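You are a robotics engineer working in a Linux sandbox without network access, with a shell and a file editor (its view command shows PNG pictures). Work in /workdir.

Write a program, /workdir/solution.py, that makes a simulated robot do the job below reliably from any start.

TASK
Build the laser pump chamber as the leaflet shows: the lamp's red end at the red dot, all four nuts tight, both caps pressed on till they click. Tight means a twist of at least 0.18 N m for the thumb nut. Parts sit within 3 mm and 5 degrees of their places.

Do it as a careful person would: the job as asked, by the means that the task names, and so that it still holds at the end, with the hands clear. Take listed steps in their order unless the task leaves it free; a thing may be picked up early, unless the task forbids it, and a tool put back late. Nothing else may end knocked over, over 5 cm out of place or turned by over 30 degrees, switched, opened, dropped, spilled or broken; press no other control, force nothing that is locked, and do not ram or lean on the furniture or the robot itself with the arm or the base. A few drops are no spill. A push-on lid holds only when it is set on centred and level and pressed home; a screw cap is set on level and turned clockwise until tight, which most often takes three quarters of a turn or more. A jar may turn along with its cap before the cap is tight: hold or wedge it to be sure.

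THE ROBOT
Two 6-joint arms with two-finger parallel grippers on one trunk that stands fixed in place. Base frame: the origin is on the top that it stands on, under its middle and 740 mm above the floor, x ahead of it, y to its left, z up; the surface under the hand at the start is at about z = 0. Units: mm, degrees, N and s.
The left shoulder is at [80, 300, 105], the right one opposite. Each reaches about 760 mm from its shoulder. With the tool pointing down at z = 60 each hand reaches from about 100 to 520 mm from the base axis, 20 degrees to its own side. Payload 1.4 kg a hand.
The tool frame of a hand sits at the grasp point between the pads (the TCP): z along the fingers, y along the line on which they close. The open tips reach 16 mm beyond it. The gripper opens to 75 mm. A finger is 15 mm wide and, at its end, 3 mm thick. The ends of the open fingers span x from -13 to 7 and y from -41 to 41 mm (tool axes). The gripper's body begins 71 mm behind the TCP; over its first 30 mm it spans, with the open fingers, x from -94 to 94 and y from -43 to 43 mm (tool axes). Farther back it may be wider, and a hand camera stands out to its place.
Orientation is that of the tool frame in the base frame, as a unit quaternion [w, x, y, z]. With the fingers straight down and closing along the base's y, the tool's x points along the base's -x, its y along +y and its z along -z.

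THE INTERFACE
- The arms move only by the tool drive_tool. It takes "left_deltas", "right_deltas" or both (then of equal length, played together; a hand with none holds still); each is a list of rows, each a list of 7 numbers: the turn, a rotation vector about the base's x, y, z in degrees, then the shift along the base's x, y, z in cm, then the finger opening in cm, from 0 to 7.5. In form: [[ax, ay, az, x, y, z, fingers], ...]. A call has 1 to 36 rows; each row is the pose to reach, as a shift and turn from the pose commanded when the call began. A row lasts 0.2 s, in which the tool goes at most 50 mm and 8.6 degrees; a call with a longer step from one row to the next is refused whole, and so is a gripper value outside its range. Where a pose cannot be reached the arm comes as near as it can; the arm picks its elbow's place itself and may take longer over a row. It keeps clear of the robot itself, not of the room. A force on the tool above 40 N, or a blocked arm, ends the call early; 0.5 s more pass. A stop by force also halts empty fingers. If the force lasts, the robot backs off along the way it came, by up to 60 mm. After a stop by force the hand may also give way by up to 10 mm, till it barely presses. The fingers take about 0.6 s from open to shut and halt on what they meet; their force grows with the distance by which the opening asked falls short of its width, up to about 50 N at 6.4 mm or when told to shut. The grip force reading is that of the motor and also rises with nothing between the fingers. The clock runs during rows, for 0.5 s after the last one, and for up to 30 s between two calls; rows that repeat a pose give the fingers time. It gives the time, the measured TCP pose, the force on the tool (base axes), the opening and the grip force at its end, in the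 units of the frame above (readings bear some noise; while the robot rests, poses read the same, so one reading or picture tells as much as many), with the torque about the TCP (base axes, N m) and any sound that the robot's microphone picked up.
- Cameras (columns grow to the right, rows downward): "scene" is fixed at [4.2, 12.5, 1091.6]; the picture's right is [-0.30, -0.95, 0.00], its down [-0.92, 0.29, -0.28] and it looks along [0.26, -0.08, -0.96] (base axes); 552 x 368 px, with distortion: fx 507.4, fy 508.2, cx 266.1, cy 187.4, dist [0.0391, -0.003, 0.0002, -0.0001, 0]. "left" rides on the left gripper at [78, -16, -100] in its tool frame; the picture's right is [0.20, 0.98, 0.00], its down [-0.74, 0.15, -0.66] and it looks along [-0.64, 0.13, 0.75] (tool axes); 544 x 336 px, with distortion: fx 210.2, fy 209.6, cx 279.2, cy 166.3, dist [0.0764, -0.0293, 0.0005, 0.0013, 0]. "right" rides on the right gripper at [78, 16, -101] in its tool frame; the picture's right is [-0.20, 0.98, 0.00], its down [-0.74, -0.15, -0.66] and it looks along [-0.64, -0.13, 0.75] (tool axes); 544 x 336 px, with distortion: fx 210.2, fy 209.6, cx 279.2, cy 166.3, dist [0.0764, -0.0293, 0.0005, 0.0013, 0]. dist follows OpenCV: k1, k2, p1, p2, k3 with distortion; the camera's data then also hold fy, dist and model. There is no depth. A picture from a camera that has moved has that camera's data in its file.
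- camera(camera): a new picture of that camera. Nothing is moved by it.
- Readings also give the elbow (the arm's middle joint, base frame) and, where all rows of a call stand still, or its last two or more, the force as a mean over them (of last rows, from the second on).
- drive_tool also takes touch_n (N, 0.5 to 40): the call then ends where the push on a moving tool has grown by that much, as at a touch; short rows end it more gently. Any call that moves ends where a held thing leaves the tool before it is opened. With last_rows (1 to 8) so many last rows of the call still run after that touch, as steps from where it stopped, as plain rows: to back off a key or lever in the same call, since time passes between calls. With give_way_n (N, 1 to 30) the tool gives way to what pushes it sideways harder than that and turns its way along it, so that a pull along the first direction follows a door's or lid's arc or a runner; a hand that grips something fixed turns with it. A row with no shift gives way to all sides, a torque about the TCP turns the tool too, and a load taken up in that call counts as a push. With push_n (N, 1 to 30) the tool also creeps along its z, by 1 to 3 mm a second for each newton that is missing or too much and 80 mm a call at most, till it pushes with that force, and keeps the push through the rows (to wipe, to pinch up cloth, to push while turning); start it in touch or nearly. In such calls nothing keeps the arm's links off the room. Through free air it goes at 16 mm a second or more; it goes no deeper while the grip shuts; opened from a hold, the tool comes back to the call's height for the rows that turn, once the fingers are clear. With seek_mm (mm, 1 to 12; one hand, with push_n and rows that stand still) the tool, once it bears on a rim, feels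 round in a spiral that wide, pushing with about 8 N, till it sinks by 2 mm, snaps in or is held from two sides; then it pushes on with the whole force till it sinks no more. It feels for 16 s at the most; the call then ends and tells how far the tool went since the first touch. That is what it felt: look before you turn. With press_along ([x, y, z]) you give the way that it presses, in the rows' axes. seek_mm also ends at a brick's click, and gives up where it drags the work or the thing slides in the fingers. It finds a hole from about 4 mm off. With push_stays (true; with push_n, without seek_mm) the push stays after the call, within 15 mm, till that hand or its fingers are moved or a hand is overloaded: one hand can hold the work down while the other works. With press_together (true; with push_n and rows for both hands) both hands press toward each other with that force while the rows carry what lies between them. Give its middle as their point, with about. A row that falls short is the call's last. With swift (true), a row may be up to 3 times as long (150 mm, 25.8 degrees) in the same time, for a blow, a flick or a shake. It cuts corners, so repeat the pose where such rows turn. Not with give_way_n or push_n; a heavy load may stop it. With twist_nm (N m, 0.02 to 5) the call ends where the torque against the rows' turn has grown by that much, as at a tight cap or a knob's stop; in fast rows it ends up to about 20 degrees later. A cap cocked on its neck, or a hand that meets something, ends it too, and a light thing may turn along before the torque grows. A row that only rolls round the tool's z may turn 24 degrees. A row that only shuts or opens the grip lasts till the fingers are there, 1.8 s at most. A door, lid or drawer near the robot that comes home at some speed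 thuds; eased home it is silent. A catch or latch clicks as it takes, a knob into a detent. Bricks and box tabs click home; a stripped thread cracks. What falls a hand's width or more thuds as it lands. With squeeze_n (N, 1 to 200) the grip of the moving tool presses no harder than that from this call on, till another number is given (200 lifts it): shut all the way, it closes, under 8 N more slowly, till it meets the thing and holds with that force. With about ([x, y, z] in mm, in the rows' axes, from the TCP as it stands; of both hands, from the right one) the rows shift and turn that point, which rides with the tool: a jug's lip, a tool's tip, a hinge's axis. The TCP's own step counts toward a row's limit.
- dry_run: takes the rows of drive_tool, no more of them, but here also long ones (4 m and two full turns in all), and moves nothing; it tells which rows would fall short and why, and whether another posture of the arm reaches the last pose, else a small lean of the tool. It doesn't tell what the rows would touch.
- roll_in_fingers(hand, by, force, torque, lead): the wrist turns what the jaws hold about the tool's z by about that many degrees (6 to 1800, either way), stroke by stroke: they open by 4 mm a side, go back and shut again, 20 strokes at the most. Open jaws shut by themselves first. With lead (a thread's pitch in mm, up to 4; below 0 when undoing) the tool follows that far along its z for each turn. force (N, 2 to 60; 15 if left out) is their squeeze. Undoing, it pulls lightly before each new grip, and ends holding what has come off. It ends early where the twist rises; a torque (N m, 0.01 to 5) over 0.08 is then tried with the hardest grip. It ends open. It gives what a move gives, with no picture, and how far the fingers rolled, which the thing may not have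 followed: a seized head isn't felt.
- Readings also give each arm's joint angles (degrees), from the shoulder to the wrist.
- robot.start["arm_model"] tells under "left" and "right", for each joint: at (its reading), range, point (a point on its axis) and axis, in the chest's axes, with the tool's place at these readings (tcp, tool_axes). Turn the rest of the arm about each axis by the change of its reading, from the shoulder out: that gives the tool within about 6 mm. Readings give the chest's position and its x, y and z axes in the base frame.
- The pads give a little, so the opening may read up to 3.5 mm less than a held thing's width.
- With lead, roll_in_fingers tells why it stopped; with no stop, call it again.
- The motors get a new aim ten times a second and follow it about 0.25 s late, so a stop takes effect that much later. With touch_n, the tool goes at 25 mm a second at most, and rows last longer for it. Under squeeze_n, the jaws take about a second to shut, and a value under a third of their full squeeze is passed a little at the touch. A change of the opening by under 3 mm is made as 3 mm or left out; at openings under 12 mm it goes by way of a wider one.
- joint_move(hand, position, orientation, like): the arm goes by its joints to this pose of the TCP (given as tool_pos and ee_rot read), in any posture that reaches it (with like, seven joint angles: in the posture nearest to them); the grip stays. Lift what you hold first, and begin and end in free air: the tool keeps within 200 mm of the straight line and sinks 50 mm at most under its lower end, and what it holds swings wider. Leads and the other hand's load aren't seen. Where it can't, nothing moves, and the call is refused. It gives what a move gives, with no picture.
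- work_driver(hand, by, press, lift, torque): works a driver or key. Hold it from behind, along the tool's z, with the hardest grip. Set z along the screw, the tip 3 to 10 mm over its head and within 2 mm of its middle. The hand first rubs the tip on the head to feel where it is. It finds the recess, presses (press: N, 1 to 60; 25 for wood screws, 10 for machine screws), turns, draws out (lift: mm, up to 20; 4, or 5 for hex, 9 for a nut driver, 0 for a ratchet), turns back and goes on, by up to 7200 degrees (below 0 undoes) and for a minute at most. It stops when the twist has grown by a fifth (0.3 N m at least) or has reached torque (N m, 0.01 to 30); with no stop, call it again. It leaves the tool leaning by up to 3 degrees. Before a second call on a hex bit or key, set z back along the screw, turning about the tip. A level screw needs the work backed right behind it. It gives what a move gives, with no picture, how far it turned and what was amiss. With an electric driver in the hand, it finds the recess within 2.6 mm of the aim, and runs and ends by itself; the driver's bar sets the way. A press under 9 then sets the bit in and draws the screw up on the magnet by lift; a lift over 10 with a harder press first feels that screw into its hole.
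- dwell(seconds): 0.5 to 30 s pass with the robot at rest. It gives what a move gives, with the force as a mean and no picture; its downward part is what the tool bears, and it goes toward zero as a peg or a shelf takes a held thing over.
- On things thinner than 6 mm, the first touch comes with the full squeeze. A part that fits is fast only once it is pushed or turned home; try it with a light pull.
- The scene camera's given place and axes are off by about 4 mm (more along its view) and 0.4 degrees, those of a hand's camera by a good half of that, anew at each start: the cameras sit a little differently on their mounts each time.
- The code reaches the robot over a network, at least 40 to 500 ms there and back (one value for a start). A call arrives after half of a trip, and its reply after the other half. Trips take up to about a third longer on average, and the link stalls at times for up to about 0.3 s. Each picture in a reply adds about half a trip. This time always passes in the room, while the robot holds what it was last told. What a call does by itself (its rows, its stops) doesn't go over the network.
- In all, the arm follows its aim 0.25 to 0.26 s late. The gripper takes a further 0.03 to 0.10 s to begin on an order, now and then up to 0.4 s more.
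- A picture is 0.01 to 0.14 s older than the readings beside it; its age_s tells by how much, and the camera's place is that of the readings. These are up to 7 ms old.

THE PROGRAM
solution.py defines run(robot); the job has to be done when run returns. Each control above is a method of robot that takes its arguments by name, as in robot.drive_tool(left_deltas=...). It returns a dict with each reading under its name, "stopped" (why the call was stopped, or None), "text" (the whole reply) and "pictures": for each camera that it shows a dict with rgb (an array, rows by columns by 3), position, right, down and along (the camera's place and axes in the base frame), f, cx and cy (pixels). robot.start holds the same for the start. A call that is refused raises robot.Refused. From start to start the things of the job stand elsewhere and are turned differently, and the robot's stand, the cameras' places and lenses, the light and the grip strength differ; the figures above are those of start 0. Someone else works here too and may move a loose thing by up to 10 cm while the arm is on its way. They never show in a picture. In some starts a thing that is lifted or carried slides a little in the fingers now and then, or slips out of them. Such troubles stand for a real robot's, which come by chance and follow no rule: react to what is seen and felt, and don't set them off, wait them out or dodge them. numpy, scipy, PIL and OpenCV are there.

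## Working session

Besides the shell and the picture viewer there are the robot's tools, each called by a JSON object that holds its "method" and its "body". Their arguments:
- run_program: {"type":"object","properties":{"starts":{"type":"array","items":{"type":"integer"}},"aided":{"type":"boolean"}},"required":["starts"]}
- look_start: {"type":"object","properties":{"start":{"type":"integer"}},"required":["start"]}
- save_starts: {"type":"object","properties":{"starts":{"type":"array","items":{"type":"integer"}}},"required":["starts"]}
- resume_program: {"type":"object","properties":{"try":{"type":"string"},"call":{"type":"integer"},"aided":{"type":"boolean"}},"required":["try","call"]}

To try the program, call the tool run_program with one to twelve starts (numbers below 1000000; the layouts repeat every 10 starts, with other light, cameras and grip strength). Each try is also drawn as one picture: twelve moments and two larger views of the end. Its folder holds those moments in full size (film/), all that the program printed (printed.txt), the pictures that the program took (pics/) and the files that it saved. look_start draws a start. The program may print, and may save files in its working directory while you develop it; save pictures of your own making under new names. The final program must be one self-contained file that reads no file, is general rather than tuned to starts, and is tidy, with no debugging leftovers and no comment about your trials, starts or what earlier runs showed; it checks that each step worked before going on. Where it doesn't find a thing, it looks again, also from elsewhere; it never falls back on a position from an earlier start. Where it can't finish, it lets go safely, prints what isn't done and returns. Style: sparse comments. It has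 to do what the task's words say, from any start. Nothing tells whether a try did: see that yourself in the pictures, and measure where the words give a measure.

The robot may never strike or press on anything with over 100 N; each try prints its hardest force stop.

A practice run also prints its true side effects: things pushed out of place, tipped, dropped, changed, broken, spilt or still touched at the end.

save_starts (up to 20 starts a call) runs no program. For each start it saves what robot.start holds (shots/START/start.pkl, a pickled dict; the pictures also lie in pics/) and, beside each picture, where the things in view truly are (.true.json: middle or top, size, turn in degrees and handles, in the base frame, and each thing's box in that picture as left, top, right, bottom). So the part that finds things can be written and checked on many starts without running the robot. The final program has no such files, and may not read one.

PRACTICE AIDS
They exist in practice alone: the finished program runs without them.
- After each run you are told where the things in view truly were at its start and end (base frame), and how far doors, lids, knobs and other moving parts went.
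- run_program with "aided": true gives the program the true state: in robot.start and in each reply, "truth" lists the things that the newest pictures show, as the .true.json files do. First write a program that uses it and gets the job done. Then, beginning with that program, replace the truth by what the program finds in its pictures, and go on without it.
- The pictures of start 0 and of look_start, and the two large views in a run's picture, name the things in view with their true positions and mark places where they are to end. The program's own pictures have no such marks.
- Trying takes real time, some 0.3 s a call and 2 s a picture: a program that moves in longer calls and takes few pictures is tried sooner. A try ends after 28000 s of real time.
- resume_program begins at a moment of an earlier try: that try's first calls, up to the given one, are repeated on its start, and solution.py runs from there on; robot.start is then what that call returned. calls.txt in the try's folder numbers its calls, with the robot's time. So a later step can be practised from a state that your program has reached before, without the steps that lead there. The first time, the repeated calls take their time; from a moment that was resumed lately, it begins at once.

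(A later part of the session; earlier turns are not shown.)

```bash
cd /workdir && cat dev/p1_geom.py
```

```text
"""Assembles the laser pump chamber with two arms, guided by their hand cameras.

Every part has an edge model that is fitted to the pictures. The base plate serves as the
reference from which the errors of the arms' own pose readings are learnt.
"""
import collections
import contextlib
import copy
import functools
import itertools
import math

import cv2
import numpy as np
from scipy.optimize import least_squares
from scipy.spatial import ConvexHull
from scipy.spatial.distance import cdist
from scipy.spatial.transform import Rotation

UP = np.array([0.0, 0.0, 1.0])
DOWN = np.diag([-1.0, 1.0, -1.0, 1.0])
RANDOM = np.random.default_rng(0)


# ---------------------------------------------------------------- frames

def frame(rot=np.eye(3), pos=(0, 0, 0)):
    m = np.eye(4)
    m[:3, :3], m[:3, 3] = rot, pos
    return m


def turn(degrees):
    return cv2.Rodrigues(np.radians(np.asarray(degrees, float)))[0]


def angles(rot):
    return Rotation.from_matrix(rot).as_rotvec(degrees=True)


def twist(x):
    return frame(turn(x[3:6]), x[:3])


def at(x, y, z=0.0, yaw=0.0):
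    return twist([x, y, z, 0, 0, yaw])


def nudge(m, x):
    """Shifts a frame by x[:3] and turns it about its own origin by x[3:], in the outer axes."""
    return frame(turn(x[3:6]) @ m[:3, :3], m[:3, 3] + x[:3])


def offset(a, b):
    """The nudge that takes frame a to frame b."""
    return np.concatenate([b[..., :3, 3] - a[..., :3, 3],
                           angles(b[..., :3, :3] @ a[..., :3, :3].swapaxes(-1, -2))], -1)


def raised(m, dz):
    return at(0, 0, dz) @ m


def tilt(m):
    return math.degrees(math.acos(np.clip(m[2, 2], -1, 1)))


def inv(m):
    return frame(m[:3, :3].T, -m[:3, :3].T @ m[:3, 3])


def apply(m, points):
    return np.asarray(points, float) @ m[:3, :3].T + m[:3, 3]


def unit(v):
    v = np.asarray(v, float)
    return v / np.maximum(np.linalg.norm(v, axis=-1, keepdims=True), 1e-9)


def norm(v):
    return float(np.linalg.norm(v))


def yaw_of(m):
    return math.degrees(math.atan2(-m[0, 1], m[1, 1]))


def corners(lo, hi):
    return np.array(list(itertools.product(*zip(lo, hi))), float)


def tool_pose(x, y, z, yaw=0.0, pitch=0.0):
    """Fingers down; yaw 0 closes along y, and pitch swings the tips away from the camera."""
    return at(x, y, z, yaw) @ twist([0, 0, 0, 0, -pitch, 0]) @ DOWN


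def fingertips(yaw, lean):
    """The tool pose that has the lowest edge of the fingertips at the origin."""
    return tool_pose(0, 0, 5.5 * abs(math.sin(math.radians(lean))), yaw, lean) @ at(0, 0, -16)


def over(tool, height):
    """Backs a tool pose off upwards, square to the line on which the fingers close."""
    return at(*height * unit(UP - tool[:3, 1] * tool[2, 1])) @ tool


def drawn_back(tool, by):
    """Draws a tool pose back along the fingers, but nearly level if one finger lies under the other."""
    return at(*-by * unit(tool[:3, 2] * [1, 1, 1 - 0.9 * abs(tool[2, 1])])) @ tool


# ---------------------------------------------------------------- shapes

class Shape:
    """Sampled edges for fitting, and convex solids for occlusion and clearance."""

    def __init__(self, step=3.0):
        self.step = step
        self.samples = np.zeros((0, 12))  # point, tangent, normals of the two faces
        self.tubes, self.solids = [], []
        self.corners = np.zeros((0, 3))

    def line(self, a, b, n1, n2, trim=1.0):
        a, b = np.array(a, float), np.array(b, float)
        length = norm(b - a)
        if length > 2 * trim + 0.2:
            n = max(1, round(length / self.step))
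            ts = (trim + (length - 2 * trim) * (np.arange(n) + 0.5) / n) / length
            self.samples = np.vstack([self.samples] + [np.r_[a + (b - a) * t, unit(b - a), n1, n2] for t in ts])
        return self

    def ring(self, centre, radius, n, axis=UP, rim=False):
        spokes = self.spokes(axis, n)
        rows = [np.r_[centre + radius * e, np.cross(axis, e), axis, e if rim else axis] for e in spokes]
        self.samples = np.vstack([self.samples] + rows)
        return self

    def girdle(self, z, radius, n):
        """A ring that shows on its near side alone."""
        rows = [np.r_[z * UP + radius * e, np.cross(UP, e), e, e] for e in self.spokes(UP, n)]
        self.samples = np.vstack([self.samples] + rows)
        return self

    @staticmethod
    def spokes(axis, n):
        u = unit(np.cross(axis, [0.3, 0.5, 0.81]))
        t = np.arange(n) * 2 * math.pi / n
        return np.outer(np.cos(t), u) + np.outer(np.sin(t), np.cross(axis, u))

    def solid(self, points):
        points = np.array(points, float)
        self.solids.append((np.unique(ConvexHull(points).equations.round(4), axis=0), points))
        self.corners = np.vstack([self.corners, points])
        return self

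    def block(self, lo, hi):
        return self.solid(corners(lo, hi))

    def cylinder(self, a, b, radius, ends=(True, True), n=20, opaque=True):
        a, b = np.array(a, float), np.array(b, float)
        axis = unit(b - a)
        for end, sign, shown in zip((a, b), (-1, 1), ends):
            if shown:
                self.ring(end, radius, n, sign * axis, rim=True)
        self.tubes.append((a + axis, b - axis, radius, max(2, round(norm(b - a) / self.step))))
        if opaque:
            self.solid([end + radius * e for end in (a, b) for e in self.spokes(axis, 12)])
        return self

    def prism(self, profile, half, smooth=()):
        """Edges of an (x, z) profile, given anticlockwise, drawn out along y."""
        points = np.array([(x, 0, z) for x, z in profile], float)
        along = unit(np.roll(points, -1, 0) - points)
        normals = np.c_[along[:, 2], np.zeros(len(points)), -along[:, 0]]
        y = np.array([0, 1.0, 0])
        for i, p in enumerate(points):
            j = (i + 1) % len(points)
            if i not in smooth:
                self.line(p - half * y, p + half * y, normals[i - 1], normals[i])
            for s in (-1, 1):
                self.line(p + s * half * y, points[j] + s * half * y, normals[i], s * y,
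                          0 if i in smooth or j in smooth else 1)
        return self

    def box(self, x, y, z0, z1):
        return self.prism([(-x, z0), (x, z0), (x, z1), (-x, z1)], y).block((-x, -y, z0), (x, y, z1))

    def edges(self, eye):
        """Points and tangents of the edges that can be seen from eye."""
        s = self.samples
        to_eye = unit(eye - s[:, :3])
        less, more = np.sort([(to_eye * s[:, 6:9]).sum(1), (to_eye * s[:, 9:]).sum(1)], 0)
        s = s[(more > 0) & ((less < 0) | (less > 0.12))]  # of a face seen edge-on, the outline alone shows
        points, tangents = [s[:, :3]], [s[:, 3:6]]
        for a, b, radius, n in self.tubes:
            axis = unit(b - a)
            out = eye - a - axis * ((eye - a) @ axis)
            k = radius / max(norm(out), 1e-6)
            for side in (-1, 1) if k < 0.9 else ():
                rim = radius * (unit(out) * k + side * np.cross(axis, unit(out)) * math.sqrt(1 - k * k))
                points.append(a + rim + np.outer((np.arange(n) + 0.5) / n, b - a))
                tangents.append(np.tile(axis, (n, 1)))
        points, tangents = np.vstack(points), np.vstack(tangents)
        seen = ~self.hides(eye, points, -0.35)
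        return points[seen], tangents[seen]

    def hides(self, eye, points, grow):
        hidden = np.zeros(len(points), bool)
        for planes, _ in self.solids:
            rate = (points - eye) @ planes[:, :3].T
            t = (grow - planes[:, :3] @ eye - planes[:, 3]) / np.where(np.abs(rate) < 1e-9, 1e-9, rate)
            enter, leave = np.where(rate < 0, t, 0).max(1), np.where(rate >= 0, t, 1).min(1)
            hidden |= np.maximum(enter, 0) < np.minimum(leave, 1)
        return hidden


# Base frame: the middle of the plate's top. Parts stand on their origin; tubes lie through theirs.
PLATE, STUD_TOP, THREAD_FOOT, COVER_TOP, PORT_TOP = 20.2, 59.2, 46.6, 49.8, 14.0
STUDS = [(36, -54), (-36, 54), (36, 54), (-36, -54)]
SPOTS = {'blue': (30, 107, 0), 'orange': (30, -107, 0), 'red': (-13, -107, 0)}


def base_shape():
    s = Shape(4).block((-54.5, -124.5, -PLATE), (54.5, 124.5, -1.25))
    for e in (-1, 1):
        s.line((54.5 * e, -124.5, -1.25), (54.5 * e, 124.5, -1.25), (e, 0, 0), UP)
        s.line((-54.5, 124.5 * e, -1.25), (54.5, 124.5 * e, -1.25), (0, e, 0), UP)
        s.ring((30, 107 * e, 0), 13.85, 28).ring((44, 85 * e, 0), 1.65, 8)
        s.cylinder((30, 107 * e, 0), (30, 107 * e, 13.8), 3.9, (False, True), 12)
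    for x, y in STUDS:
        s.cylinder((x, y, 0), (x, y, STUD_TOP - 1), 2.95, (False, False))
        s.ring((x, y, STUD_TOP), 1.9, 10, rim=True)
    return s.ring(SPOTS['red'], 7.87, 24)


def bar_shape(height, notched_top):
    level, sign = (height, -1) if notched_top else (0, 1)
    notches = [(c - 6.5 * math.cos(t), level + sign * 6.5 * math.sin(t))
               for c in (-13, 13) for t in np.linspace(0, math.pi, 7)]
    if notched_top:
        profile, first = [(-46, 0), (46, 0), (46, height)] + notches[::-1] + [(-46, height)], 4
    else:
        profile, first = [(-46, 0)] + notches + [(46, 0), (46, height), (-46, height)], 2
    s = Shape(2.5).prism(profile, 9, [first + i + j for i in (0, 7) for j in range(5)])
    s.block((-46, -9, 0 if notched_top else 6.5), (46, 9, height - 6.5 if notched_top else height))
    for a, b in ((-46, -19.5), (-6.5, 6.5), (19.5, 46)):
        s.block((a, -9, 0), (b, 9, height))
    for x in (-36, 36):
        s.ring((x, 0, height), 3.5, 14).ring((x, 0, 0), 3.5, 14, -UP)
    return s


def cover_shape():
    s = Shape(3).box(48, 66, 0, 7.8).box(6.6, 21.6, 7.8, 25.3)
    for x, y in STUDS:
        s.ring((x, y, 7.8), 3.7, 14)
    for e in (-1, 1):
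        label = [(22 * e, -30.1, 7.8), (34.1 * e, -30.1, 7.8), (34.1 * e, 30.1, 7.8), (22 * e, 30.1, 7.8)]
        for i in range(4):
            s.line(label[i - 1], label[i], UP, UP)
    return s


def flat_shape():
    trough = [(20.7 * t, 8.7 + 5.4 * t * t) for t in np.linspace(1, -1, 7)]
    s = Shape(3).prism([(-27, 0), (27, 0), (27, 10), (20.7, 10)] + trough + [(-20.7, 10), (-27, 10)], 44, range(5, 10))
    for e in (-1, 1):
        s.block((20.7 * e, -44, 0), (27 * e, 44, 10))
        s.solid([(x * e, y, z) for x, z in ((0, 0), (0, 8.2), (20.7, 13), (20.7, 0)) for y in (-44, 44)])
    return s


def arch_shape():
    inner = [(-21.4, 0), (-21.4, 14), (-18.4, 21.2), (-11.3, 24.2)]
    outer = [(27, 0), (27, 26.7), (23.6, 30.4)]
    profile = inner + [(-x, z) for x, z in inner[::-1]] + outer + [(-x, z) for x, z in outer[::-1]]
    s = Shape(3).prism(profile, 43.7, range(1, 7))
    s.solid([(x * e, y, z) for e in (-1, 1) for x, z in [(27, 24.2)] + outer[1:] for y in (-44, 44)])
    return s.block((21.4, -44, 0), (27, 44, 24.2)).block((-21.4, -44, 0), (-27, 44, 24.2))


def tube_shape(half, core):
    s = Shape(5)
    for e in (-1, 1):
        s.cylinder((0, 64.7 * e, 0), (0, half * e, 0), 8.45, n=36)
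        s.cylinder((0, 42.6 * e, 0), (0, 64.7 * e, 0), 5.95, (True, False), 36)
    return s.cylinder((0, -42.6, 0), (0, 42.6, 0), core, (False, False))


def nut_shape():
    s = Shape(2).cylinder((0, 0, 4.7), (0, 0, 13.5), 12.85, n=28).cylinder((0, 0, 0), (0, 0, 4.7), 6.5, (False, False))
    s.solid([z * UP + radius * e for z, radius in ((13, 13.2), (15, 12.3)) for e in s.spokes(UP, 12)])
    s.girdle(0, 6.5, 20).girdle(4, 6.5, 20).ring((0, 0, 0), 2.7, 32, -UP)
    return s.ring((0, 0, 15), 12, 28).ring((0, 0, 15), 3.1, 16)


def cap_shape():
    return Shape(2).cylinder((0, 0, 0.2), (0, 0, 21.3), 8.85, n=24).ring((0, 0, 0.2), 5.3, 18, -UP)


def finger_edges(gap):
    """The outline of both fingers as a hand camera sees it while they are wide open."""
    s = Shape(2.5)
    outline = [(6.27, 23.26, -48.98), (6.45, 7.49, -11.45), (6.13, 2.88, 15.8), (6.38, 0.1, 15.78), None,
               (1.72, 0.26, 16.42), (-4.62, 0.1, 15.94), (-17.46, 0.14, 1.88), (-47.9, 2.2, -31.5)]
    for e in (-1, 1):
        for a, b in zip(outline, outline[1:]):
            if a and b:
                s.line(*((np.array([a, b]) + [0, gap / 2, 0]) * [1, e, 1]), (1, 0, 0), (1, 0, 0), 0.8)
    return s


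def hand_solids(gap):
    """Convex pieces of the gripper, in the tool frame."""
    levels = [(16.2, -4.8, 3), (-10, -28.5, 7.5), (-52, -66, 25.5), (-71, -66, 25.5)]
    pieces = [[(x, e * (gap / 2 + y), z) for z, back, thick in pair for x in (back, 6.8) for y in (0, thick)]
              for e in (-1, 1) for pair in zip(levels, levels[1:])]
    pieces.append(corners((-80, -56, -68), (14, 56, -130)))
    return np.array(pieces, float)


def cloud(pieces, spacing):
    """Points all over the faces of six-sided pieces, each given by its corners."""
    points = []
    for piece in np.reshape(pieces, (-1, 2, 2, 2, 3)):
        counts = [2 + int(np.linalg.norm(np.diff(piece, axis=i), axis=-1).max() / spacing) for i in range(3)]
        u, v, w = (g.reshape(-1, 1) for g in np.meshgrid(*(np.linspace(0, 1, n) for n in counts)))
        weights = np.hstack([a * b * c for a in (1 - u, u) for b in (1 - v, v) for c in (1 - w, w)])
        points.append(weights[(weights == 0).any(1)] @ piece.reshape(8, 3))
    return np.vstack(points)


@functools.lru_cache(None)
def hand_points(gap):
    front = [corners((-94, -56, -67), (14, 56, -70)), corners((14, -42, -72), (104, 42, -75))]
    behind = [corners((-94, -56, -85), (14, 56, -130)), corners((14, -42, -90), (104, 42, -130)),
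              corners((-84, -40, -150), (-4, 40, -200))]
    return np.vstack([cloud(hand_solids(gap)[:-1], 6), cloud(front, 7), cloud(behind, 25)])


# ---------------------------------------------------------------- parts

BROAD = 50  # a broader part is turned end over end


class Kind:
    """What is known of a sort of part.

    patches: boxes inside it, each of one colour. grips: where the fingertips go, the hand's yaw and the width.
    catches: heights over its seat at which it may catch. axis: the one that it is round about.
    span: how far from its middle it can be held. depth: how far it has yet to go once it is set on its seat.
    rolls: the turns about its length in which it may come to lie after a fall.
    play: how far across the base it may seem from its seat when it is home.
    """

    def __init__(self, name, shape, patches, grips, catches, axis=None, two_way=True, squeeze=45, span=0, depth=0,
                 rolls=(90, 180), play=2.9):
        self.name, self.shape, self.grips, self.catches, self.play = name, shape, grips, catches, play
        self.axis, self.squeeze, self.entry, self.span, self.depth = axis, squeeze, catches[0], span, depth
        self.patches = [(colour, corners(lo, hi)) for colour, lo, hi in patches]
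        self.spins = [at(0, 0, 0, a) for a in range(0, 360, 15 if axis == 2 else 180 if two_way else 360)]
        self.points = cloud([corners(shape.corners.min(0), shape.corners.max(0))], 8)
        self.middle, self.size = self.points.mean(0), np.ptp(self.points, axis=0)
        lies = [np.eye(4)] + [frame(turn([a, 0, 0])) @ at(0, 0, 0, 90 * (self.size[1] > 30)) for a in rolls]
        along = np.eye(3)[int(self.size[1] > 30)]
        self.rolls = [at(*self.middle) @ frame(turn(a * along)) @ at(*-self.middle) for a in {*rolls, *(360 - a for a in rolls)}]
        self.lies = [at(0, 0, 20)] * (axis == 1) + [raised(m, -apply(m, self.points)[:, 2].min()) for m in lies]

    def is_toppled(self, pose):
        return self.axis != 1 and tilt(pose) > 50

    def patches_at(self, pose):
        if self.axis is not None or not self.is_toppled(pose):
            return self.patches
        up, half = pose[2, :3].round(), self.size / 2 - 1
        return [(self.patches[0][0], self.middle + 0.8 * up * half + corners(-half, half) * (1 - 0.8 * np.abs(up)))]

    def lie_of(self, pose):
        """The same pose on a level table: the one of its ways to lie that is nearest."""
        return max((lie @ spin for lie in self.lies[self.axis == 1:] for spin in self.spins),
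                   key=lambda m: m[2, :3] @ pose[2, :3])

    def handles(self, lie):
        """Frames for the fingertips on a part that lies on the table, best first, and the width along their y."""
        x, y, z = apply(lie, self.middle)
        length, breadth, _ = np.ptp(apply(lie, self.shape.corners), axis=0).round()
        spins = self.spins if abs(lie[2, 2]) > 0.5 else self.spins[:1]
        slides = sorted(set(np.linspace(-self.span, self.span, 7)), key=abs)
        if not self.is_toppled(lie):
            ways = {(point[2] + lie[2, 3], yaw, width) for point, yaw, width in self.grips}
        elif breadth > BROAD:
            ways, slides = [(z - 3, 0, breadth)], [5 - self.span]
        else:
            ways = [(z + 1, 0, breadth)] * (len(spins) <= 2) + [(z - 3, 90, length)] * (self.axis == 2)
        for height, yaw, width in ways:
            yield np.array([at(x, y, height + rise, yaw) @ spin @ at(slide, 0)
                            for rise in (0, 3, 6)[:2 + int(z > 10)] for slide in slides for spin in spins]), width

    def align(self, pose, like):
        """Of all the frames that describe this pose, the one nearest to another."""
        poses = [pose @ spin for spin in self.spins]
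        if self.axis is not None:
            i, j = (self.axis + 1) % 3, (self.axis + 2) % 3
            for k, m in enumerate(poses):
                r = m[:3, :3].T @ like[:3, :3]
                spin = math.degrees(math.atan2(r[j, i] - r[i, j], r[i, i] + r[j, j]))
                poses[k] = m @ frame(turn(spin * np.eye(3)[self.axis]))
        return min(poses, key=lambda m: norm(offset(m, like)[3:]))


SADDLE = Kind('saddle', bar_shape(24, True), [('white', (-45, -8, 20), (45, 8, 24))],
              [((x, 0, 7), 0, 18) for x in (0, -20, 20)], (STUD_TOP, THREAD_FOOT), span=38)
CLAMP = Kind('clamp', bar_shape(18, False), [('black', (-45, -8, 3), (45, 8, 17))],
             [((39, 0, 4), 0, 18), ((37, 0, 4), 0, 18)], (STUD_TOP - 24, THREAD_FOOT - 24), span=38)
FLAT = Kind('flat reflector', flat_shape(), [('gold', (-26, -43, 2), (26, 43, 10))],
            [((0, y, 3.5), 90, 54) for y in (0, 8, 16, -8, -16)], (24,), span=34, rolls=(180,), play=1.2)
ARCH = Kind('arched reflector', arch_shape(), [('gold', (-26, -43, 20), (26, 43, 28))],
            [((0, y, 14), 90, 54) for y in (0, 8, -8)], (21, 14), span=34, play=1.8)
ROD = Kind('laser rod', tube_shape(76, 3.3),
           [('pink', (-3, -41, 0), (3, 41, 0))] + [('gold', (-7, 66 * e, -2), (7, 75 * e, 2)) for e in (-1, 1)],
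           [((0, y, -5), 90, 10) for y in (0, 10, -10)], (8,), axis=1, squeeze=20, span=54, rolls=())
LAMP = Kind('lamp', tube_shape(86, 5),
            [('red', (-7, -85, -2), (7, -66, 2))] + [('grey', (-5, 44 * e, -1), (5, 64 * e, 1)) for e in (-1, 1)],
            [((0, y, -5), 90, 10) for y in (0, 10, -10)], (8,), axis=1, two_way=False, squeeze=20, span=54, rolls=())
COVER = Kind('cover', cover_shape(), [('green', (-47, -65, 2), (47, 65, 8))],
             [((0, 0, 11), 0, 44), ((0, 0, 11), 90, 14)], (STUD_TOP - 42, THREAD_FOOT - 42), rolls=())
NUT = Kind('thumb nut', nut_shape(), [('gold', (-10, -10, 6), (10, 10, 14))], [((0, 0, 3), 0, 26)], (STUD_TOP - 50,),
           axis=2, depth=5)
CAPS = {colour: Kind(colour + ' cap', cap_shape(), [(colour, (-7, -7, 2), (7, 7, 21))], [((0, 0, 6), 0, 18)],
                     (PORT_TOP,), axis=2, depth=4) for colour in ('blue', 'orange')}
BASE = base_shape()
REST = Shape().block((-23, -65, -20), (23, 65, -14)).block((-23, 48, -20), (23, 65, 0)).block((-23, -65, -20), (23, -48, 0))
```

```bash
cd /workdir && cat dev/p5_world.py
```

```text
# ---------------------------------------------------------------- the table

class Seat:
    """A place in the assembly, in the base's frame; found is where its part was last seen."""

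    def __init__(self, kind, x, y, z, name=''):
        self.kind, self.local, self.found, self.fast = kind, at(x, y, z), None, False
        self.name = f'{name} {kind.name}'.strip()

    def miss(self, local):
        return offset(self.kind.align(self.local, local), local)

    def holds(self, local, roughly=False):
        miss = self.miss(local)
        miss[2] = max(miss[2], -0.4 * miss[2])  # a part cannot lie too low, but may seem to
        limits = [6.4, 6.4, 7.7, 9, 9, 9] if roughly else [self.kind.play, 2.9, 2.2, 3.2, 2.2, 4]
        return (np.abs(miss) < limits).all()

    def finish(self):
        """A part that is home lies level and at its proper height."""
        self.found, self.fast = nudge(self.found, -self.miss(self.found) * [0, 0, 1, 1, 1, 0]), True


class Table:
    """Where the base, the loose parts and the obstacles are."""

    def __init__(self):
        self.base, self.leaflet, self.rests, self.floating = None, None, [], True
        self.sightings, self.misses, self.fallen = [], [], set()  # (quality, kind, pose); (kind, pose); kinds
        sides = (('right', -54), ('left', 54))
        self.seats = [Seat(SADDLE, 0, y, 0, side) for side, y in sides]
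        self.seats += [Seat(FLAT, 0, 0, 0), Seat(ROD, 13, 0, 23.5), Seat(LAMP, -13, 0, 23.5), Seat(ARCH, 0, 0, 10)]
        self.seats += [Seat(CLAMP, 0, y, 24, side) for side, y in sides] + [Seat(COVER, 0, 0, 42)]
        self.seats += [Seat(NUT, x, y, 50, f"{'far' if x > 0 else 'near'} {'left' if y > 0 else 'right'}") for x, y in STUDS]
        self.seats += [Seat(kind, *SPOTS[colour]) for colour, kind in CAPS.items()]

    def assembly(self, base=None):
        base = self.base if base is None else base
        return [(BASE, base)] + [(s.kind.shape, base @ s.found) for s in self.seats if s.found is not None]

    def wall_room(self, poses, points):
        """How far the points stay from the wall on the right, for each of the poses."""
        return (poses[:, 1, :3] @ points.T).min(1) + poses[:, 1, 3] - self.base[1, 3] + WALL

    def wanted(self):
        return collections.Counter(seat.kind for seat in self.seats if seat.found is None)

    def loose(self):
        """The best sightings that fit together, no more of a kind than are still to be built in."""
        def trust(quality, kind, pose):
            return quality * 0.4 ** sum(k is kind and norm(m[:3, 3] - pose[:3, 3]) < 40 for k, m in self.misses)
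        chosen, wanted = [], self.wanted()
        for _, kind, pose in sorted(self.sightings, key=lambda s: -trust(*s)):
            if wanted[kind] and not any(overlap(kind, pose, *other) for other in chosen):
                chosen.append((kind, pose))
                wanted[kind] -= 1
        return chosen

    def poses(self, kind):
        return [pose for k, pose in self.loose() if k is kind]

    def neighbours(self, kind, pose):
        def gap(part):
            return cdist(apply(pose, kind.points), apply(part[1], part[0].points)).min()
        return sorted((part for part in self.loose() if part[1] is not pose and gap(part) < 25), key=gap)

    def forget(self, kind, pose):
        self.sightings = [s for s in self.sightings if not overlap(kind, pose, *s[1:])]

    def claim(self, seat):
        """Counts a loose part that lies at the seat as built in."""
        for pose in self.poses(seat.kind):
            local = seat.kind.align(inv(self.base) @ pose, seat.local)
            if seat.holds(local, roughly=True):
                self.forget(seat.kind, pose)
                seat.found = local

    def find_base(self, arm, view):
        """Finds the base from scratch by its blue and its orange disc."""
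        fits = []
        for blue, orange in itertools.product(view.blobs('blue', PLATE), view.blobs('orange', PLATE)):
            d = blue - orange
            if abs(norm(d) - 214) < 30 and d[1] > 0:
                guess = at(*(blue + orange) / 2, math.degrees(math.atan2(-d[0], d[1]))) @ at(-30, 0)
                x, share = best_fit([view], lambda x: [(BASE, nudge(guess, x), True)], [6, 6, 6, 3.5, 3.5, 3], 40,
                                    (12, 8, 5, 3, 2, 2))
                fits.append((share, nudge(guess, x)))
        share, seen = max(fits, key=lambda f: f[0], default=(0, None))
        if share > 0.5:
            if self.base is None:
                self.base = at(*seen[:2, 3], PLATE, yaw_of(seen))
            self.learn(arm, view, seen)
        return share > 0.5

    def learn(self, arm, view, seen):
        in_tool = arm.mount @ inv(view.pose) @ seen
        self.base = arm.learn(view.q, in_tool, self.base, 100 if self.floating else 1e-3)
        tool = arm.actual([view.q])[0][0]
        view.pose = tool @ arm.mount
        return tool @ in_tool

    def sight_base(self, arm, view, slack=1.0, extra=()):
        """Improves the arm's model from the base, if that is in view. Returns the base as seen."""
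        hiding = [(shape, m, False) for shape, m in extra]
        if arm.kind:
            hiding.append((arm.kind.shape, view.pose @ inv(arm.mount) @ arm.held, False))

        def items(x):
            return [(shape, m @ at(x[6], x[7], 0, x[8]) if shape is COVER.shape else m, shape in (BASE, COVER.shape))
                    for shape, m in self.assembly(nudge(self.base, x))] + hiding
        if sum(len(o[1]) for o in view.outlines(items(np.zeros(9)))) < 70 or view.distance(self.base) > 300:
            return None
        sigma = np.r_[slack * np.array([2, 2, 2, 0.6, 0.6, 0.5]), 0.4, 0.4, 0.3]
        x, share = best_fit([view], items, sigma, 5, enough=0.6)
        if share < 0.6 or norm(x) > 3: note('base', share, x)
        return self.learn(arm, view, nudge(self.base, x)) if share > 0.45 else None

    def find_leaflet(self, views):
        """Finds the foot of the leaflet, which leans backwards behind the base."""
        maps = np.array([view.from_above(view.colours['grey'] | view.colours['white'], 0) for view in views])
        white = (maps > 0.7).sum(0) > (maps < 0.1).sum(0)
        x, y = self.base[:2, 3]
        white &= (GRID[..., 0] > x + 130) & (np.abs(GRID[..., 1] - y) < 300)
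        rows = np.flatnonzero(white.sum(1) * CELL > 200)
        if len(rows) > 3:
            x, y = GRID[rows[0], 0, 0] - 190, np.percentile(GRID[rows[3], white[rows[3]], 1], (2, 98)).mean()
        self.leaflet = np.array([(x + 190 + 0.75 * z, y + side, z) for z in (0, 18, 250) for side in (-218, 218)])

    def masked(self, view, things):
        """The view without these things, the wall and the leaflet; what stands before their pale foot is kept."""
        view, y = copy.copy(view), self.base[1, 3] - WALL
        wall = [corners((x, y, 0), (x + 50, y + 20, 100)) for x in range(50, 650, 50)]
        foot, sheet = (view.silhouette(pieces, np.eye(4)) for pieces in (wall + [self.leaflet[:4]], [self.leaflet[2:]]))
        pale = cv2.erode((view.colours['white'] | view.colours['grey']).astype(np.uint8), None) > 0
        view.free = view.free & ~sheet & ~(foot & pale)
        for shape, m in things:
            view.hide(shape, m)
        return view

    def scan(self, view):
        """Takes up the loose parts that a picture shows, and drops the sightings that it belies."""
        view, found = self.masked(view, self.assembly()), []

        def rated(kind, guess, tries):
            pose, share = fit_part([view], kind, guess, [5, 5, 1.5, 0.3, 0.3, 6], tries=tries)
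            return share * np.prod(view.filling(kind, pose)), pose
        for kind, count in self.wanted().items():
            for lie in kind.lies if kind in self.fallen else kind.lies[:1]:
                for guess in view.search(kind, lie, 3 if count == 1 else 8):
                    quality, pose = rated(kind, guess, 1)
                    if kind.axis == 1 and quality > 0.12:
                        quality, pose = rated(kind, pose, 5)
                    if quality > 0.27:
                        found.append((quality * min(1, 270 / view.distance(pose)), kind, pose))
        fresh = []
        for quality, kind, pose in sorted(found, key=lambda f: -f[0] * len(f[1].points) ** 0.15):
            if view.filling(kind, pose)[0] > 0.4:
                fresh.append((quality, kind, pose))
                view.hide(kind.shape, pose)
        for sighting in self.sightings:
            seen, right = view.filling(*sighting[1:])
            if seen < 0.6 or right > 0.3 or view.distance(sighting[2]) > 350:
                fresh.append(sighting)
        self.sightings = fresh

    @staticmethod
    def colour_fits(views, kind, lie, spot, heights, count=8):
        """Poses near spot, tilted from lie, that put a part's colours where the pictures have them."""
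        lie, heights = at(*-apply(lie, kind.middle)) @ lie, cv2.erode(heights, None, iterations=3)
        body = np.vstack([(points + np.roll(points, i, 0)) / 2 for _, points in kind.shape.solids for i in (0, 1, 2)])
        patches = [(colour, cloud([box], 14)) for colour, box in kind.patches_at(lie)]
        homes = np.r_[spot, 40, 0, 0, 0] + RANDOM.uniform(-1, 1, (count, 1, 6)) * [60, 60, 0, 0, 0, 0]
        x = homes + RANDOM.uniform(-1, 1, (count, 600, 6)) * [50, 50, 40, 20, 20, 180]
        for spread in np.geomspace(14, 1, 16):
            poses = np.tile(np.eye(4), (x.size // 6, 1, 1))
            poses[:, :3, :3] = Rotation.from_euler('xyz', x[..., 3:].reshape(-1, 3), degrees=True).as_matrix()
            poses[:, :3, 3] = x[..., :3].reshape(-1, 3)
            poses = poses @ lie
            cost = np.abs(x[..., 3:5]).sum(2).ravel() / 400 + np.maximum(0, -5 - headroom(heights, poses, body)) / 90
            for view, (colour, points) in itertools.product(views, patches):
                gap = view.strays(colour, points @ poses[:, :3, :3].swapaxes(1, 2) + poses[:, None, :3, 3])
                cost += np.nan_to_num(gap / (gap + spread), nan=0.4).mean(1) * (1 if colour == patches[0][0] else 0.5)
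            order = cost.reshape(count, -1).argsort(1)
            x = np.take_along_axis(x, order[:, :15, None], 1).repeat(10, 1)
            x[:, 1:] += 0.7 * spread * RANDOM.normal(size=(count, 149, 6))
        return poses.reshape(count, -1, 4, 4)[range(count), order[:, 0]]

    def sunk(self, kind, pose):
        """How deep a part would stick in the table, the plate or the cover."""
        x, y, z = apply(inv(self.base) @ pose, kind.shape.corners).T
        on_cover = (not self.wanted()[COVER]) & (abs(x) < 45) & (abs(y) < 63) & (z > 30)
        return (np.select([on_cover, (abs(x) < 50) & (abs(y) < 120)], [COVER_TOP, 0], -PLATE) - z).max(initial=0)

    def find_fallen(self, views, kind, where):
        """Takes up a part that may lie anyhow and on anything, near where it was last. Returns its pose."""
        things, spot, heights = self.assembly(), apply(where, kind.middle)[:2], self.heights((kind, where))
        alike = [(k.shape, m) for k, m in self.loose() if k.patches[0][0] == kind.patches[0][0] and m is not where]
        views = [self.masked(view, alike + [thing for thing in things if thing[0] is kind.shape]) for view in views]
        around = np.linalg.norm(np.mgrid[0:800, -600:600].T - spot, axis=2).T < 50
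        levels = [z for z, _ in collections.Counter(heights[around].round()).most_common(3) if z > 0]
        level = [guess for view in views[-3:] for lie in kind.lies for z in [0] + levels
                 for guess in view.search(kind, raised(lie, z), 2)]
        level += [raised(self.base @ seat.local, z) for seat in self.seats if seat.kind is kind and seat.found is None
                  for z in (0, 5, *kind.catches)]

        def judged(guess, sigma, weight):
            pose, share = fit_part(views, kind, guess, sigma, things, 1, reaches=(9, 6, 4, 3, 2))
            seen, right = np.transpose([view.filling(kind, pose) for view in views])
            quality = share * math.sqrt(np.average(right, weights=seen + 1e-6))
            items = [(kind.shape, pose, True)] + [(shape, m, False) for shape, m in things]
            points = sum(len(outline[1]) for view in views for outline in view.outlines(items))
            sunk = self.sunk(kind, pose)
            weight *= (seen.max() > 0.5 and sunk < 5) / (1 + sunk ** 2 / 50)
            return weight * quality ** 2 * math.sqrt(points), quality, pose

        def best(found, count):
            return sorted(found, key=lambda f: -f[0])[:count]
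        found = best([judged(guess, [5, 5, 1.5, 0.7, 0.7, 6], 1) for guess in level if norm(guess[:2, 3] - spot) < 130], 3)
        note('fallen', len(level), levels, [fmt((s, q, m[:3, 3], tilt(m))) for s, q, m in found])
        tilted = [guess for lie in kind.lies[kind.axis == 1:]
                  for guess in self.colour_fits(views, kind, lie, spot, heights)]
        found += best([judged(guess, [4, 4, 4, 6, 6, 5], 0.8) for guess in tilted + [where]], 3)
        note('  colour', [fmt((s, q, m[:3, 3], tilt(m))) for s, q, m in found[-3:]])
        found += [judged(pose @ roll, [4, 4, 4, 4, 4, 4], 0.8) for _, _, pose in best(found, 2) for roll in kind.rolls]
        for lap, count in enumerate((6, 2, 6, 3, 6, 3, 6, 3, 2)):
            if lap > 1 and best(found, 1)[0][1] > 0.5:
                break
            for _, _, pose in best(found, count) * (12 // count):
                pivot = apply(pose, kind.patches[0][1].mean(0))
                shaken = at(*pivot) @ twist(RANDOM.normal(size=6) * [1, 1, 2, 5, 5, 2]) @ at(*-pivot) @ pose
                found.append(judged(shaken, [5, 5, 5, 8, 8, 6], 0.8))
        note('  loose', [fmt((s, q, m[:3, 3], tilt(m))) for s, q, m in best(found[6:], 3)])
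        score, quality, pose = best(found, 1)[0]
        if kind.axis == 1:
            pose = kind.align(pose, at(0, 0, 0, yaw_of(pose)))
        if score > 0 and quality > (0.42 if kind.axis == 2 else 0.33):
            self.forget(kind, pose)
            self.sightings.append((1 + quality, kind, pose))
        return pose

    def heights(self, without=None, floor=0.0):
        """A map of what stands on the table, in millimetre cells."""
        x, y = np.ogrid[0:800, -600:600]
        (foot, right, _), (_, left, _) = self.leaflet[:2]
        top = np.where((y > right) & (y < left), np.maximum(floor, 1.33 * (x - foot)), floor).astype(np.float32)
        for shape, m in self.assembly() + self.rests + [(kind.shape, m) for kind, m in self.loose()]:
            if without and shape is without[0].shape and norm(offset(m, without[1])[:3]) < 5:
                continue
            for _, points in shape.solids:
                points = apply(m, points)
                lo, hi = np.clip([points[:, :2].min(0), points[:, :2].max(0) + 2] + MAP_ORIGIN, 0, top.shape).astype(int)
                patch = np.zeros(hi - lo, np.float32)
                hull = cv2.convexHull((8 * (points[:, :2] + MAP_ORIGIN - lo)[:, ::-1]).astype(np.int32))
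                if patch.size:
                    cv2.fillConvexPoly(patch, hull, points[:, 2].max(), shift=3)
                    np.maximum(top[lo[0]:hi[0], lo[1]:hi[1]], patch, out=top[lo[0]:hi[0], lo[1]:hi[1]])
        return top


MAP_ORIGIN = np.array([0, 600])
WALL = 445


def overlap(kind_a, a, kind_b, b):
    between = (apply(b, kind_b.middle) - apply(a, kind_a.middle)) * [1, 1, 0]
    return any((np.abs(between @ m[:3, :3]) < kind.size / 2 + 4).all() for kind, m in ((kind_a, a), (kind_b, b)))


def widened(heights, by):
    return cv2.dilate(heights, cv2.getStructuringElement(cv2.MORPH_ELLIPSE, (2 * by + 1,) * 2))


def headroom(heights, poses, points):
    """How far the lowest of the points stands over the map, for each of the poses."""
    world = points @ poses[:, :3, :3].transpose(0, 2, 1) + poses[:, None, :3, 3]
    cells = np.clip((world[..., :2] + MAP_ORIGIN).round(), 0, np.array(heights.shape) - 1).astype(int)
    return (world[..., 2] - heights[cells[..., 0], cells[..., 1]]).min(1)
```

```bash
cd /workdir && sed -n 1,350p dev/p6_job.py
```

```text
# ---------------------------------------------------------------- the job

PARK = (330, 340, 125, 0, 0)
SURVEY = [(385, 280, 118, 0, 3), (225, 260, 140, 0, -3), (225, 130, 135, 0, 0), (335, 54, 115, 0, 3),
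          (335, 40, 114, 40, 0), (335, 70, 115, -90, 8), (345, 0, 115, -45, 12), (420, 60, 125, -20, 12),
          (430, 220, 130, 0, 15), PARK]
FURTHER = [(280, 360, 125, 0, 0), (400, 360, 125, 0, 10), (300, 170, 125, 90, 0), (220, 60, 125, -70, 0),
           (220, 340, 125, 60, 0)]
SPARES = (16, 10, 6)
LEANS = (0, 5, 10, 15, 20, 25, 30, -8, -16)
WIDE_LEANS = (0, 12, 25, 38, 50, 62, 75, -12, -25, -36)
Plan = collections.namedtuple('Plan', 'cost arm kind pose width spare take put')


def station(arm, x, y, z, yaw, pitch):
    return tool_pose(x, arm.sign * y, z, arm.sign * yaw, pitch)


class Job:
    def __init__(self, robot):
        self.robot = robot
        self.table = Table()
        self.arms = [Arm(robot, 'right'), Arm(robot, 'left')]

    def survey(self):
        """Looks over the whole table, and learns the errors of both arms and cameras on the way."""
        table = self.table
        views = [view for arm in self.arms for view in self.calibrate(arm)]
        table.find_leaflet(views)
        for view in views:
            table.scan(view)
        for kind, count in table.wanted().items():
            self.search(kind, count=count)
        table.rests = [(REST, pose) for kind, pose in table.loose() if kind.axis == 1]
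        note('world', table.base[:3, 3], table.leaflet[:2], [(k.name, m[:3, 3].round().tolist(), round(yaw_of(m))) for k, m in table.loose()])

    def calibrate(self, arm):
        table = self.table
        for shift in (0, 12, -12):
            views = []
            for x, y, *rest in SURVEY:
                arm.line(station(arm, x + shift, y + shift, *rest), 35)
                views.append(arm.look())
            arm.find_mount(views)
            arm.grey = np.log(np.median(views[1].image) + 4)
            for view in views:
                arm.prepare(view)
            views = views[3:] + views[:3]
            table.floating = table.base is None
            first = next((view for view in views if table.find_base(arm, view)), None)
            if first:
                break
        else:
            raise Retry('the base is nowhere to be seen')
        for view in views:
            if view is not first:
                arm.prepare(view)
                table.sight_base(arm, view, 1.5)
        table.floating = False

        def colour(box, m):
            return np.log(4 + np.median(np.vstack([v.image[v.free & v.silhouette([box], m)] for v in views]), 0))
        plate = colour(corners((-25, -95, 0), (25, 95, 0)), table.base)
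        arm.grey = plate - plate.mean() + colour(corners((150, -420, 0), (510, 370, 0)), np.eye(4)).mean()
        for view in views:
            arm.prepare(view)
        return views

    def search(self, kind, near=None, count=1):
        """Looks for a part from one place after another, beginning near where it was lost."""
        stops = [(arm, station(arm, *place)) for places in (FURTHER, SURVEY) for arm in self.arms for place in places]
        if near is not None:
            stops.sort(key=lambda stop: norm(apply(stop[1], (-30, 0, 0))[:2] - near[:2, 3]))
        for arm, pose in stops:
            if len(self.table.poses(kind)) >= count:
                return
            with contextlib.suppress(Retry):
                aside = max(0, 30 - self.table.wall_room(pose[None], hand_points(75))[0])
                self.travel(arm, at(RANDOM.uniform(-10, 10), aside) @ pose, 75)
                view = arm.look()
                self.table.sight_base(arm, view)
                self.table.scan(view)
                note('search', kind.name, arm.side, pose[:3, 3], len(self.table.poses(kind)))

    def look_round(self, spot):
        """Pictures of a spot from up to three sides."""
        arm, maps = self.arms[int(spot[1] > 0)], self.maps()
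        z = 60 + max(20, widened(maps[0], 30)[tuple((spot.clip(-599, 599) + MAP_ORIGIN).astype(int))])
        aims = np.array([tool_pose(*spot + shift, z, yaw, lean) for yaw in range(-180, 180, 20) for lean in (0, 15)
                         for shift in ((0, 0), (-50, 0), (50, 0), (0, 50))])
        tools = aims @ at(25, 0)
        costs = self.costs(arm, tools, 0, 75, maps) + np.linalg.norm(aims[:, :2, 3] - spot, axis=1) / 10
        costs += 2 * RANDOM.random(len(costs))
        views = []
        while len(views) < 3 and np.isfinite(costs).any():
            tool = tools[costs.argmin()]
            costs[tools[:, :3, 1] @ tool[:3, 1] > 0.6] = np.inf
            with contextlib.suppress(Retry):
                self.travel(arm, tool, 75)
                views.append(arm.look())
                self.table.sight_base(arm, views[-1])
        return views

    def examine(self, kind, where):
        """Finds how a part lies that has fallen near where, and what it has done to its neighbours."""
        table, views = self.table, []
        table.fallen.add(kind)
        table.forget(kind, where)
        for _ in range(2):
            spot = apply(where, kind.middle)[:2]
            views += self.look_round(spot)
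            if not views:
                return
            where = table.find_fallen(views, kind, where)
            if norm(apply(where, kind.middle)[:2] - spot) < 40:
                break
        found = [(kind.shape, pose) for pose in table.poses(kind)]
        for view in views[-3:]:
            table.scan(table.masked(view, found))
        for pose in table.poses(kind):
            for view in views: shot(view, [(kind.shape, pose, True)])
            note('  lies', pose[:3, 3], tilt(pose), truth(views[-1], kind, pose))

    # ------------------------------------------------------------ moving about

    def travel(self, arm, goal, opening=None):
        """Goes to a pose by the lowest way that clears everything."""
        self.make_way(arm)
        self.go(arm, goal, opening)

    def make_way(self, arm):
        for other in self.arms:
            if other is not arm and other.sign * other.pose[1, 3] < 300:
                self.park(other)

    def park(self, arm):
        self.go(arm, station(arm, *PARK))

    def go(self, arm, goal, opening=None):
        end = arm.solve([goal], firmness=1)[0][0]
        points = hand_points(round(max(arm.gap, opening or 0)))
        if arm.kind:
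            points = np.vstack([points, apply(arm.held, arm.kind.points)])
        heights = widened(self.table.heights(floor=28), 11)
        step = offset(arm.pose, goal)
        qs = np.linspace(arm.q, end, 3 + int(norm(step[:3]) / 12 + np.abs(end - arm.q).max() / 5))
        ground = arm.actual(qs)[0]
        detour = np.zeros((len(qs), 2))  # to the left, and up
        slope = 7 * np.maximum(np.abs(np.subtract.outer(*[np.arange(len(qs))] * 2)) - 2, 0)[..., None]

        def shifted(poses, shifts, start):
            return arm.solve(np.array([at(0, *shift) for shift in shifts]) @ poses, start=start, firmness=0.5)[0]
        for _ in range(5):
            path = shifted(ground, detour, qs)
            poses = arm.actual(path)[0]
            room = np.minimum(headroom(heights, poses, points), arm.wrist_room(heights, path))
            short = np.c_[14 - self.table.wall_room(poses, points), 9 - room]
            if short.max() < 1:
                break
            detour = np.maximum(detour, (detour + short - slope).max(1))
        rise = shifted(ground[0], np.linspace(0, detour[0], 4)[1:], arm.q)
        fall = shifted(ground[-1], np.linspace(detour[-1], 0, 4)[1:], end)
        if opening and detour[0, 1] > 5:
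            arm.play(rise)
            rise = rise[-1:]
        arm.opening = float(opening or arm.opening)
        arm.play(np.vstack([rise, path, fall]), 32)
        goal = arm.actual([end])[0][0]
        if not arm.stopped and 5 < norm(offset(arm.pose, goal)) < 25:
            note('lagging', offset(arm.pose, goal), arm.force)
            arm.play([end])
        if arm.stopped or norm(offset(arm.pose, goal)) > 12:
            if arm.short:
                arm.line(nudge(arm.pose, [*40 * unit(arm.pose[:2, 3] - arm.points[0, :2]), 20, 0, 0, 0]))
            raise Retry(f'the {arm.side} arm was held up on its way')

    # ------------------------------------------------------------ planning

    def maps(self, without=None):
        floor = min(0, apply(without[1], without[0].points)[:, 2].min()) if without else 0
        heights = self.table.heights(without, floor)
        return [widened(heights, by) for by in (1, 2, 4, 7)]

    def costs(self, arm, tools, rise, gap, maps):
        """What speaks against each tool pose: joints near their limits, a straight elbow, or little room."""
        spots = (tools @ np.array([[-22, 0, -70, 1], [-44, 0, -135, 1], [90, 0, -95, 1]]).T)[:, :2]
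        body = np.minimum(np.linalg.norm(spots - arm.points[0, :2, None], axis=1), spots[:, 0] + 15)
        cost = np.maximum(0, [135, 135, 90] - body).max(1) / 6
        for poses in (tools, raised(tools, rise)):
            q, miss = arm.solve(poses)
            margin = np.minimum(q - arm.low, arm.high - q).min(1)
            cost += np.where(arm.wrist_room(maps[2], q) < 0, np.inf, 0)
            cost += np.where(miss > 0.2, np.inf, 0.7 * np.maximum(0, 8 - margin) + np.abs(q[:, 5]) / 150)
            cost += np.maximum(0, 38 - q[:, 2]) / 6
        room = self.table.wall_room(tools, hand_points(gap))
        cost += np.where(room < 6, np.inf, np.maximum(0, 25 - room) / 4)
        for heights, price in zip(maps, (np.inf, 5, 2, 1)):
            open_ = np.flatnonzero(np.isfinite(cost))
            cost[open_] += np.where(headroom(heights, tools[open_], hand_points(gap)) < 1.5, price, 0)
        sight = np.linspace(arm.mount[:3, 3], (14, 0, -2), 20)
        return cost + 4 * (headroom(maps[1], raised(tools, rise), sight) < 5)

    def blindness(self, arm, tools):
        """A price for poses from which the camera sees little of the base."""
        cameras = tools @ arm.mount
        ahead = (unit(self.table.base[:3, 3] - cameras[:, :3, 3]) * cameras[:, :3, 2]).sum(1)
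        return np.maximum(0, np.degrees(np.arccos(ahead)) - 35) / 12

    def plans(self, kind, pose, goal):
        """The ways to take a part from pose to goal."""
        maps = self.maps((kind, pose))
        for arm, (index, (point, yaw, width)) in itertools.product(self.arms, enumerate(kind.grips)):
            leans = [(lean, flip) for lean in LEANS for flip in ((0, 180) if len(kind.spins) == 1 or point[0] else (0,))]
            grasps = np.array([at(*point) @ fingertips(yaw + flip, lean) for lean, flip in leans])
            total = np.array([0.15 * abs(lean) + 0.3 * index for lean, _ in leans])
            choice = []
            for place, rise, gap in ((pose, 30, width + 16), (goal, kind.entry + 7, width + 9)):
                tools = place @ np.array(kind.spins) @ grasps[:, None]
                cost = self.costs(arm, tools.reshape(-1, 4, 4), rise, gap, maps).reshape(len(grasps), -1)
                if kind is NUT and place is goal:
                    stroke = np.maximum.accumulate([np.roll(cost, i, 1) for i in range(12)])
                    cost = stroke[4] + 0.5 * np.isinf(stroke).sum(0)
                if place is goal:
                    cost += self.blindness(arm, raised(tools.reshape(-1, 4, 4), rise)).reshape(cost.shape)
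                total += cost.min(1) + abs(place[1, 3] - 300 * arm.sign) / 200
                choice.append(tools[np.arange(len(tools)), cost.argmin(1)])
            for i in np.flatnonzero(np.isfinite(total)):
                yield Plan(total[i], arm, kind, pose, width, 16, choice[0][i], choice[1][i])

    def holds(self, kind, pose):
        """The ways to get hold of a part however it lies; their put has it on the table, as level as may be."""
        maps, lie = self.maps((kind, pose)), kind.lie_of(pose)
        for arm, (handles, width), lean, yaw in itertools.product(self.arms, kind.handles(lie), WIDE_LEANS, (0, 180)):
            tools = pose @ inv(lie) @ handles @ fingertips(yaw, lean)
            costs = np.array([self.costs(arm, tools, 30, width + spare, maps) + (16 - spare) / 2 for spare in SPARES])
            costs += np.linspace(0, 5, len(tools)) + abs(lean) / 5
            j, i = np.unravel_index(costs.argmin(), costs.shape)
            if np.isfinite(costs[j, i]):
                put = handles[i] @ fingertips(yaw, min(lean, 38))
                lowest = apply(put @ inv(tools[i]) @ pose, kind.shape.corners)[:, 2].min()
                yield Plan(costs[j, i], arm, kind, pose, width, SPARES[j], tools[i], raised(put, -lowest))

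    @staticmethod
    def rolls(hold):
        """The ways to turn a held part so far that, set down and let go, it falls onto a better face."""
        held, across = inv(hold.take) @ hold.pose, hold.put[:3, 1]
        points = apply(held, hold.kind.shape.corners)
        tipping = math.degrees(math.atan2(hold.width, np.ptp(apply(hold.put, points)[:, 2])))
        turns = [115 * across] if hold.width > BROAD else [64 * np.cross(across, UP)]
        turns += [72 * across, 85 * across] * (hold.kind.axis == 2)
        for vector in turns + [-vector for vector in turns]:
            tool = frame(turn(vector) @ hold.put[:3, :3])
            part = apply(tool, points)[:, 2].min()
            drop = max(0, part - apply(tool, hand_points(hold.width))[:, 2].min())
            if tilt(tool @ held) < tilt(hold.put @ held) - 55 and drop < 18:
                cost = hold.cost + drop / 2 + max(0, tipping + 22 - norm(vector))
                yield hold._replace(cost=cost, put=raised(tool, drop - part))

    def set_downs(self, hold):
        """The free spots at which a held part can be set down."""
        arm, tool, held = hold.arm, at(*-hold.put[:2, 3]) @ hold.put, inv(hold.take) @ hold.pose
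        roomy = [widened(heights, 4 * (i + 2)) for i, heights in enumerate(self.maps((hold.kind, hold.pose)))]
        spots = np.array([at(x, y, 0, yaw) for x in range(200, 480, 30) for y in range(-360, 380, 30)
                          if roomy[1][x, y + MAP_ORIGIN[1]] < 1 for yaw in range(0, 360, 30)])
        spots = spots[np.linalg.norm(spots[:, :2, 3] - arm.points[0, :2], axis=1) > 190]
        part = apply(tool @ held, hold.kind.points)
        spots = spots[headroom(roomy[1], spots, part * [1, 1, 0]) > -1]
        costs = sum(self.costs(arm, raised(spots @ drawn_back(tool, by), 4), 30, hold.width, roomy) for by in (0, 35))
        tools = spots @ tool
        costs += np.abs(tools[:, 1, 3] - 300 * arm.sign) / 50
        costs += np.linalg.norm(tools[:, :3, 3] - hold.take[:3, 3], axis=1) / 100
        if len(hold.kind.spins) == 1:  # best the way round in which it is built in
            costs += 4 * (1 - (tools @ held)[:, :3, 1] @ self.table.base[:3, 1])
        return [hold._replace(cost=costs[i], put=tools[i]) for i in np.argsort(costs)[:10] if np.isfinite(costs[i])]

    def plan_move(self, kind, pose, whim):
        """A way to bring a part to a free spot, and to turn it on the way if it has toppled."""
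        plain = list(self.holds(kind, pose))
        for holds in ([rolled for hold in plain for rolled in self.rolls(hold)], plain):
            holds.sort(key=lambda hold: hold.cost + whim * RANDOM.random())
            for hold in itertools.islice(filter(self.is_open, holds), 10):
                plan = self.choose(self.set_downs(hold), whim)
                if plan:
                    return plan
        return None

    def is_open(self, plan, *onward):
        self.make_way(plan.arm)
        return plan.arm.reaches([over(plan.take, 38), plan.take, over(plan.take, 38), *onward])

    def choose(self, plans, whim):
        for plan in sorted(plans, key=lambda p: p.cost + whim * RANDOM.random())[:30]:
            if self.is_open(plan, raised(plan.put, 40), plan.put, at(-15, 0, -5) @ drawn_back(plan.put, 50)):
                note('plan', plan.kind.name, plan.cost, plan.arm.side, plan.spare, 180 - tilt(plan.take), (inv(plan.pose) @ plan.take)[:3, 3], yaw_of(plan.take), yaw_of(plan.put), plan.put[:3, 3], 180 - tilt(plan.put))
                return plan
        return None

    # ------------------------------------------------------------ picking

    def refit(self, view, kind, pose, sigma, base=None, tries=4):
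        """Finds a part near where it is thought to be. Returns its pose and how well the picture agrees."""
        found, share = fit_part([view], kind, pose, sigma, self.table.assembly(base), tries)
        seen, right = view.filling(kind, found)
        note('refit', kind.name, share, seen, right, offset(pose, found), truth(view, kind, found))
        shot(view, [(kind.shape, found, True)] + [(*other, False) for other in self.table.assembly(base)])
        return found, share if right > 0.2 or seen < 0.15 or share > 0.6 else 0

    def pick(self, plan):
        table, arm, kind, pose = self.table, plan.arm, plan.kind, plan.pose
        grasp = inv(pose) @ plan.take
        self.travel(arm, over(plan.take, 38), min(75, plan.width + 30))
        sigma = np.array([4, 4, 3, 2, 2, 3] if kind in table.fallen else [4, 4, 1.5, 0.4, 0.4, 3])
        enough = 0.45 if kind.axis == 2 else 0.3
        for slack in (1, 2):
            view = arm.look()
            table.sight_base(arm, view, slack)
            found, share = self.refit(view, kind, pose, sigma * [slack, slack, 1, 1, 1, slack], tries=4 * slack ** 2)
            if share >= enough:
                break
        table.forget(kind, pose)
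        table.misses.append((kind, pose))
        if share < enough:
            table.scan(view)
            raise Retry(f'the {kind.name} is not where it was', (kind, pose))
        arm.opening = float(plan.width + plan.spare)
        arm.line(over(found @ grasp, 24))
        if plan.spare < 16:
            arm.settle(over(found @ grasp, 24), 0.8)
        arm.feel(over(found @ grasp, 1))
        miss = offset(arm.pose, found @ grasp)
        if norm(miss) > 8:
            arm.line(over(arm.pose, 30))
            raise Retry(f'the {kind.name} did not come between the fingers', (kind, found), fell=kind in table.fallen)
        pose, share = self.refit(arm.look(), kind, found, [1.5, 1.5, 1, 0.3, 0.3, 1])
        pose = pose if share > 0.35 else found
        arm.settle(pose @ grasp, 0.8)
        arm.grip(0, kind.squeeze)
        note('gripped', miss, offset(arm.pose, pose @ grasp), arm.gap)
        if abs(arm.gap - plan.width + 0.7) > 3:
            arm.grip(max(plan.width + plan.spare, arm.gap + 5))
            arm.line(over(arm.pose, 30))
            raise Retry(f'the fingers did not close on the {kind.name}', (kind, pose), fell=True)
        table.misses.pop()
        held = inv(arm.pose) @ pose
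        arm.kind, arm.held, arm.match = kind, nudge(held, offset(held, inv(grasp)) * [0, 1, 0, 1, 0, 1]), 0
        self.origin = pose
        arm.line(raised(arm.pose, 28))
        self.check_hold(arm, arm.look())
```

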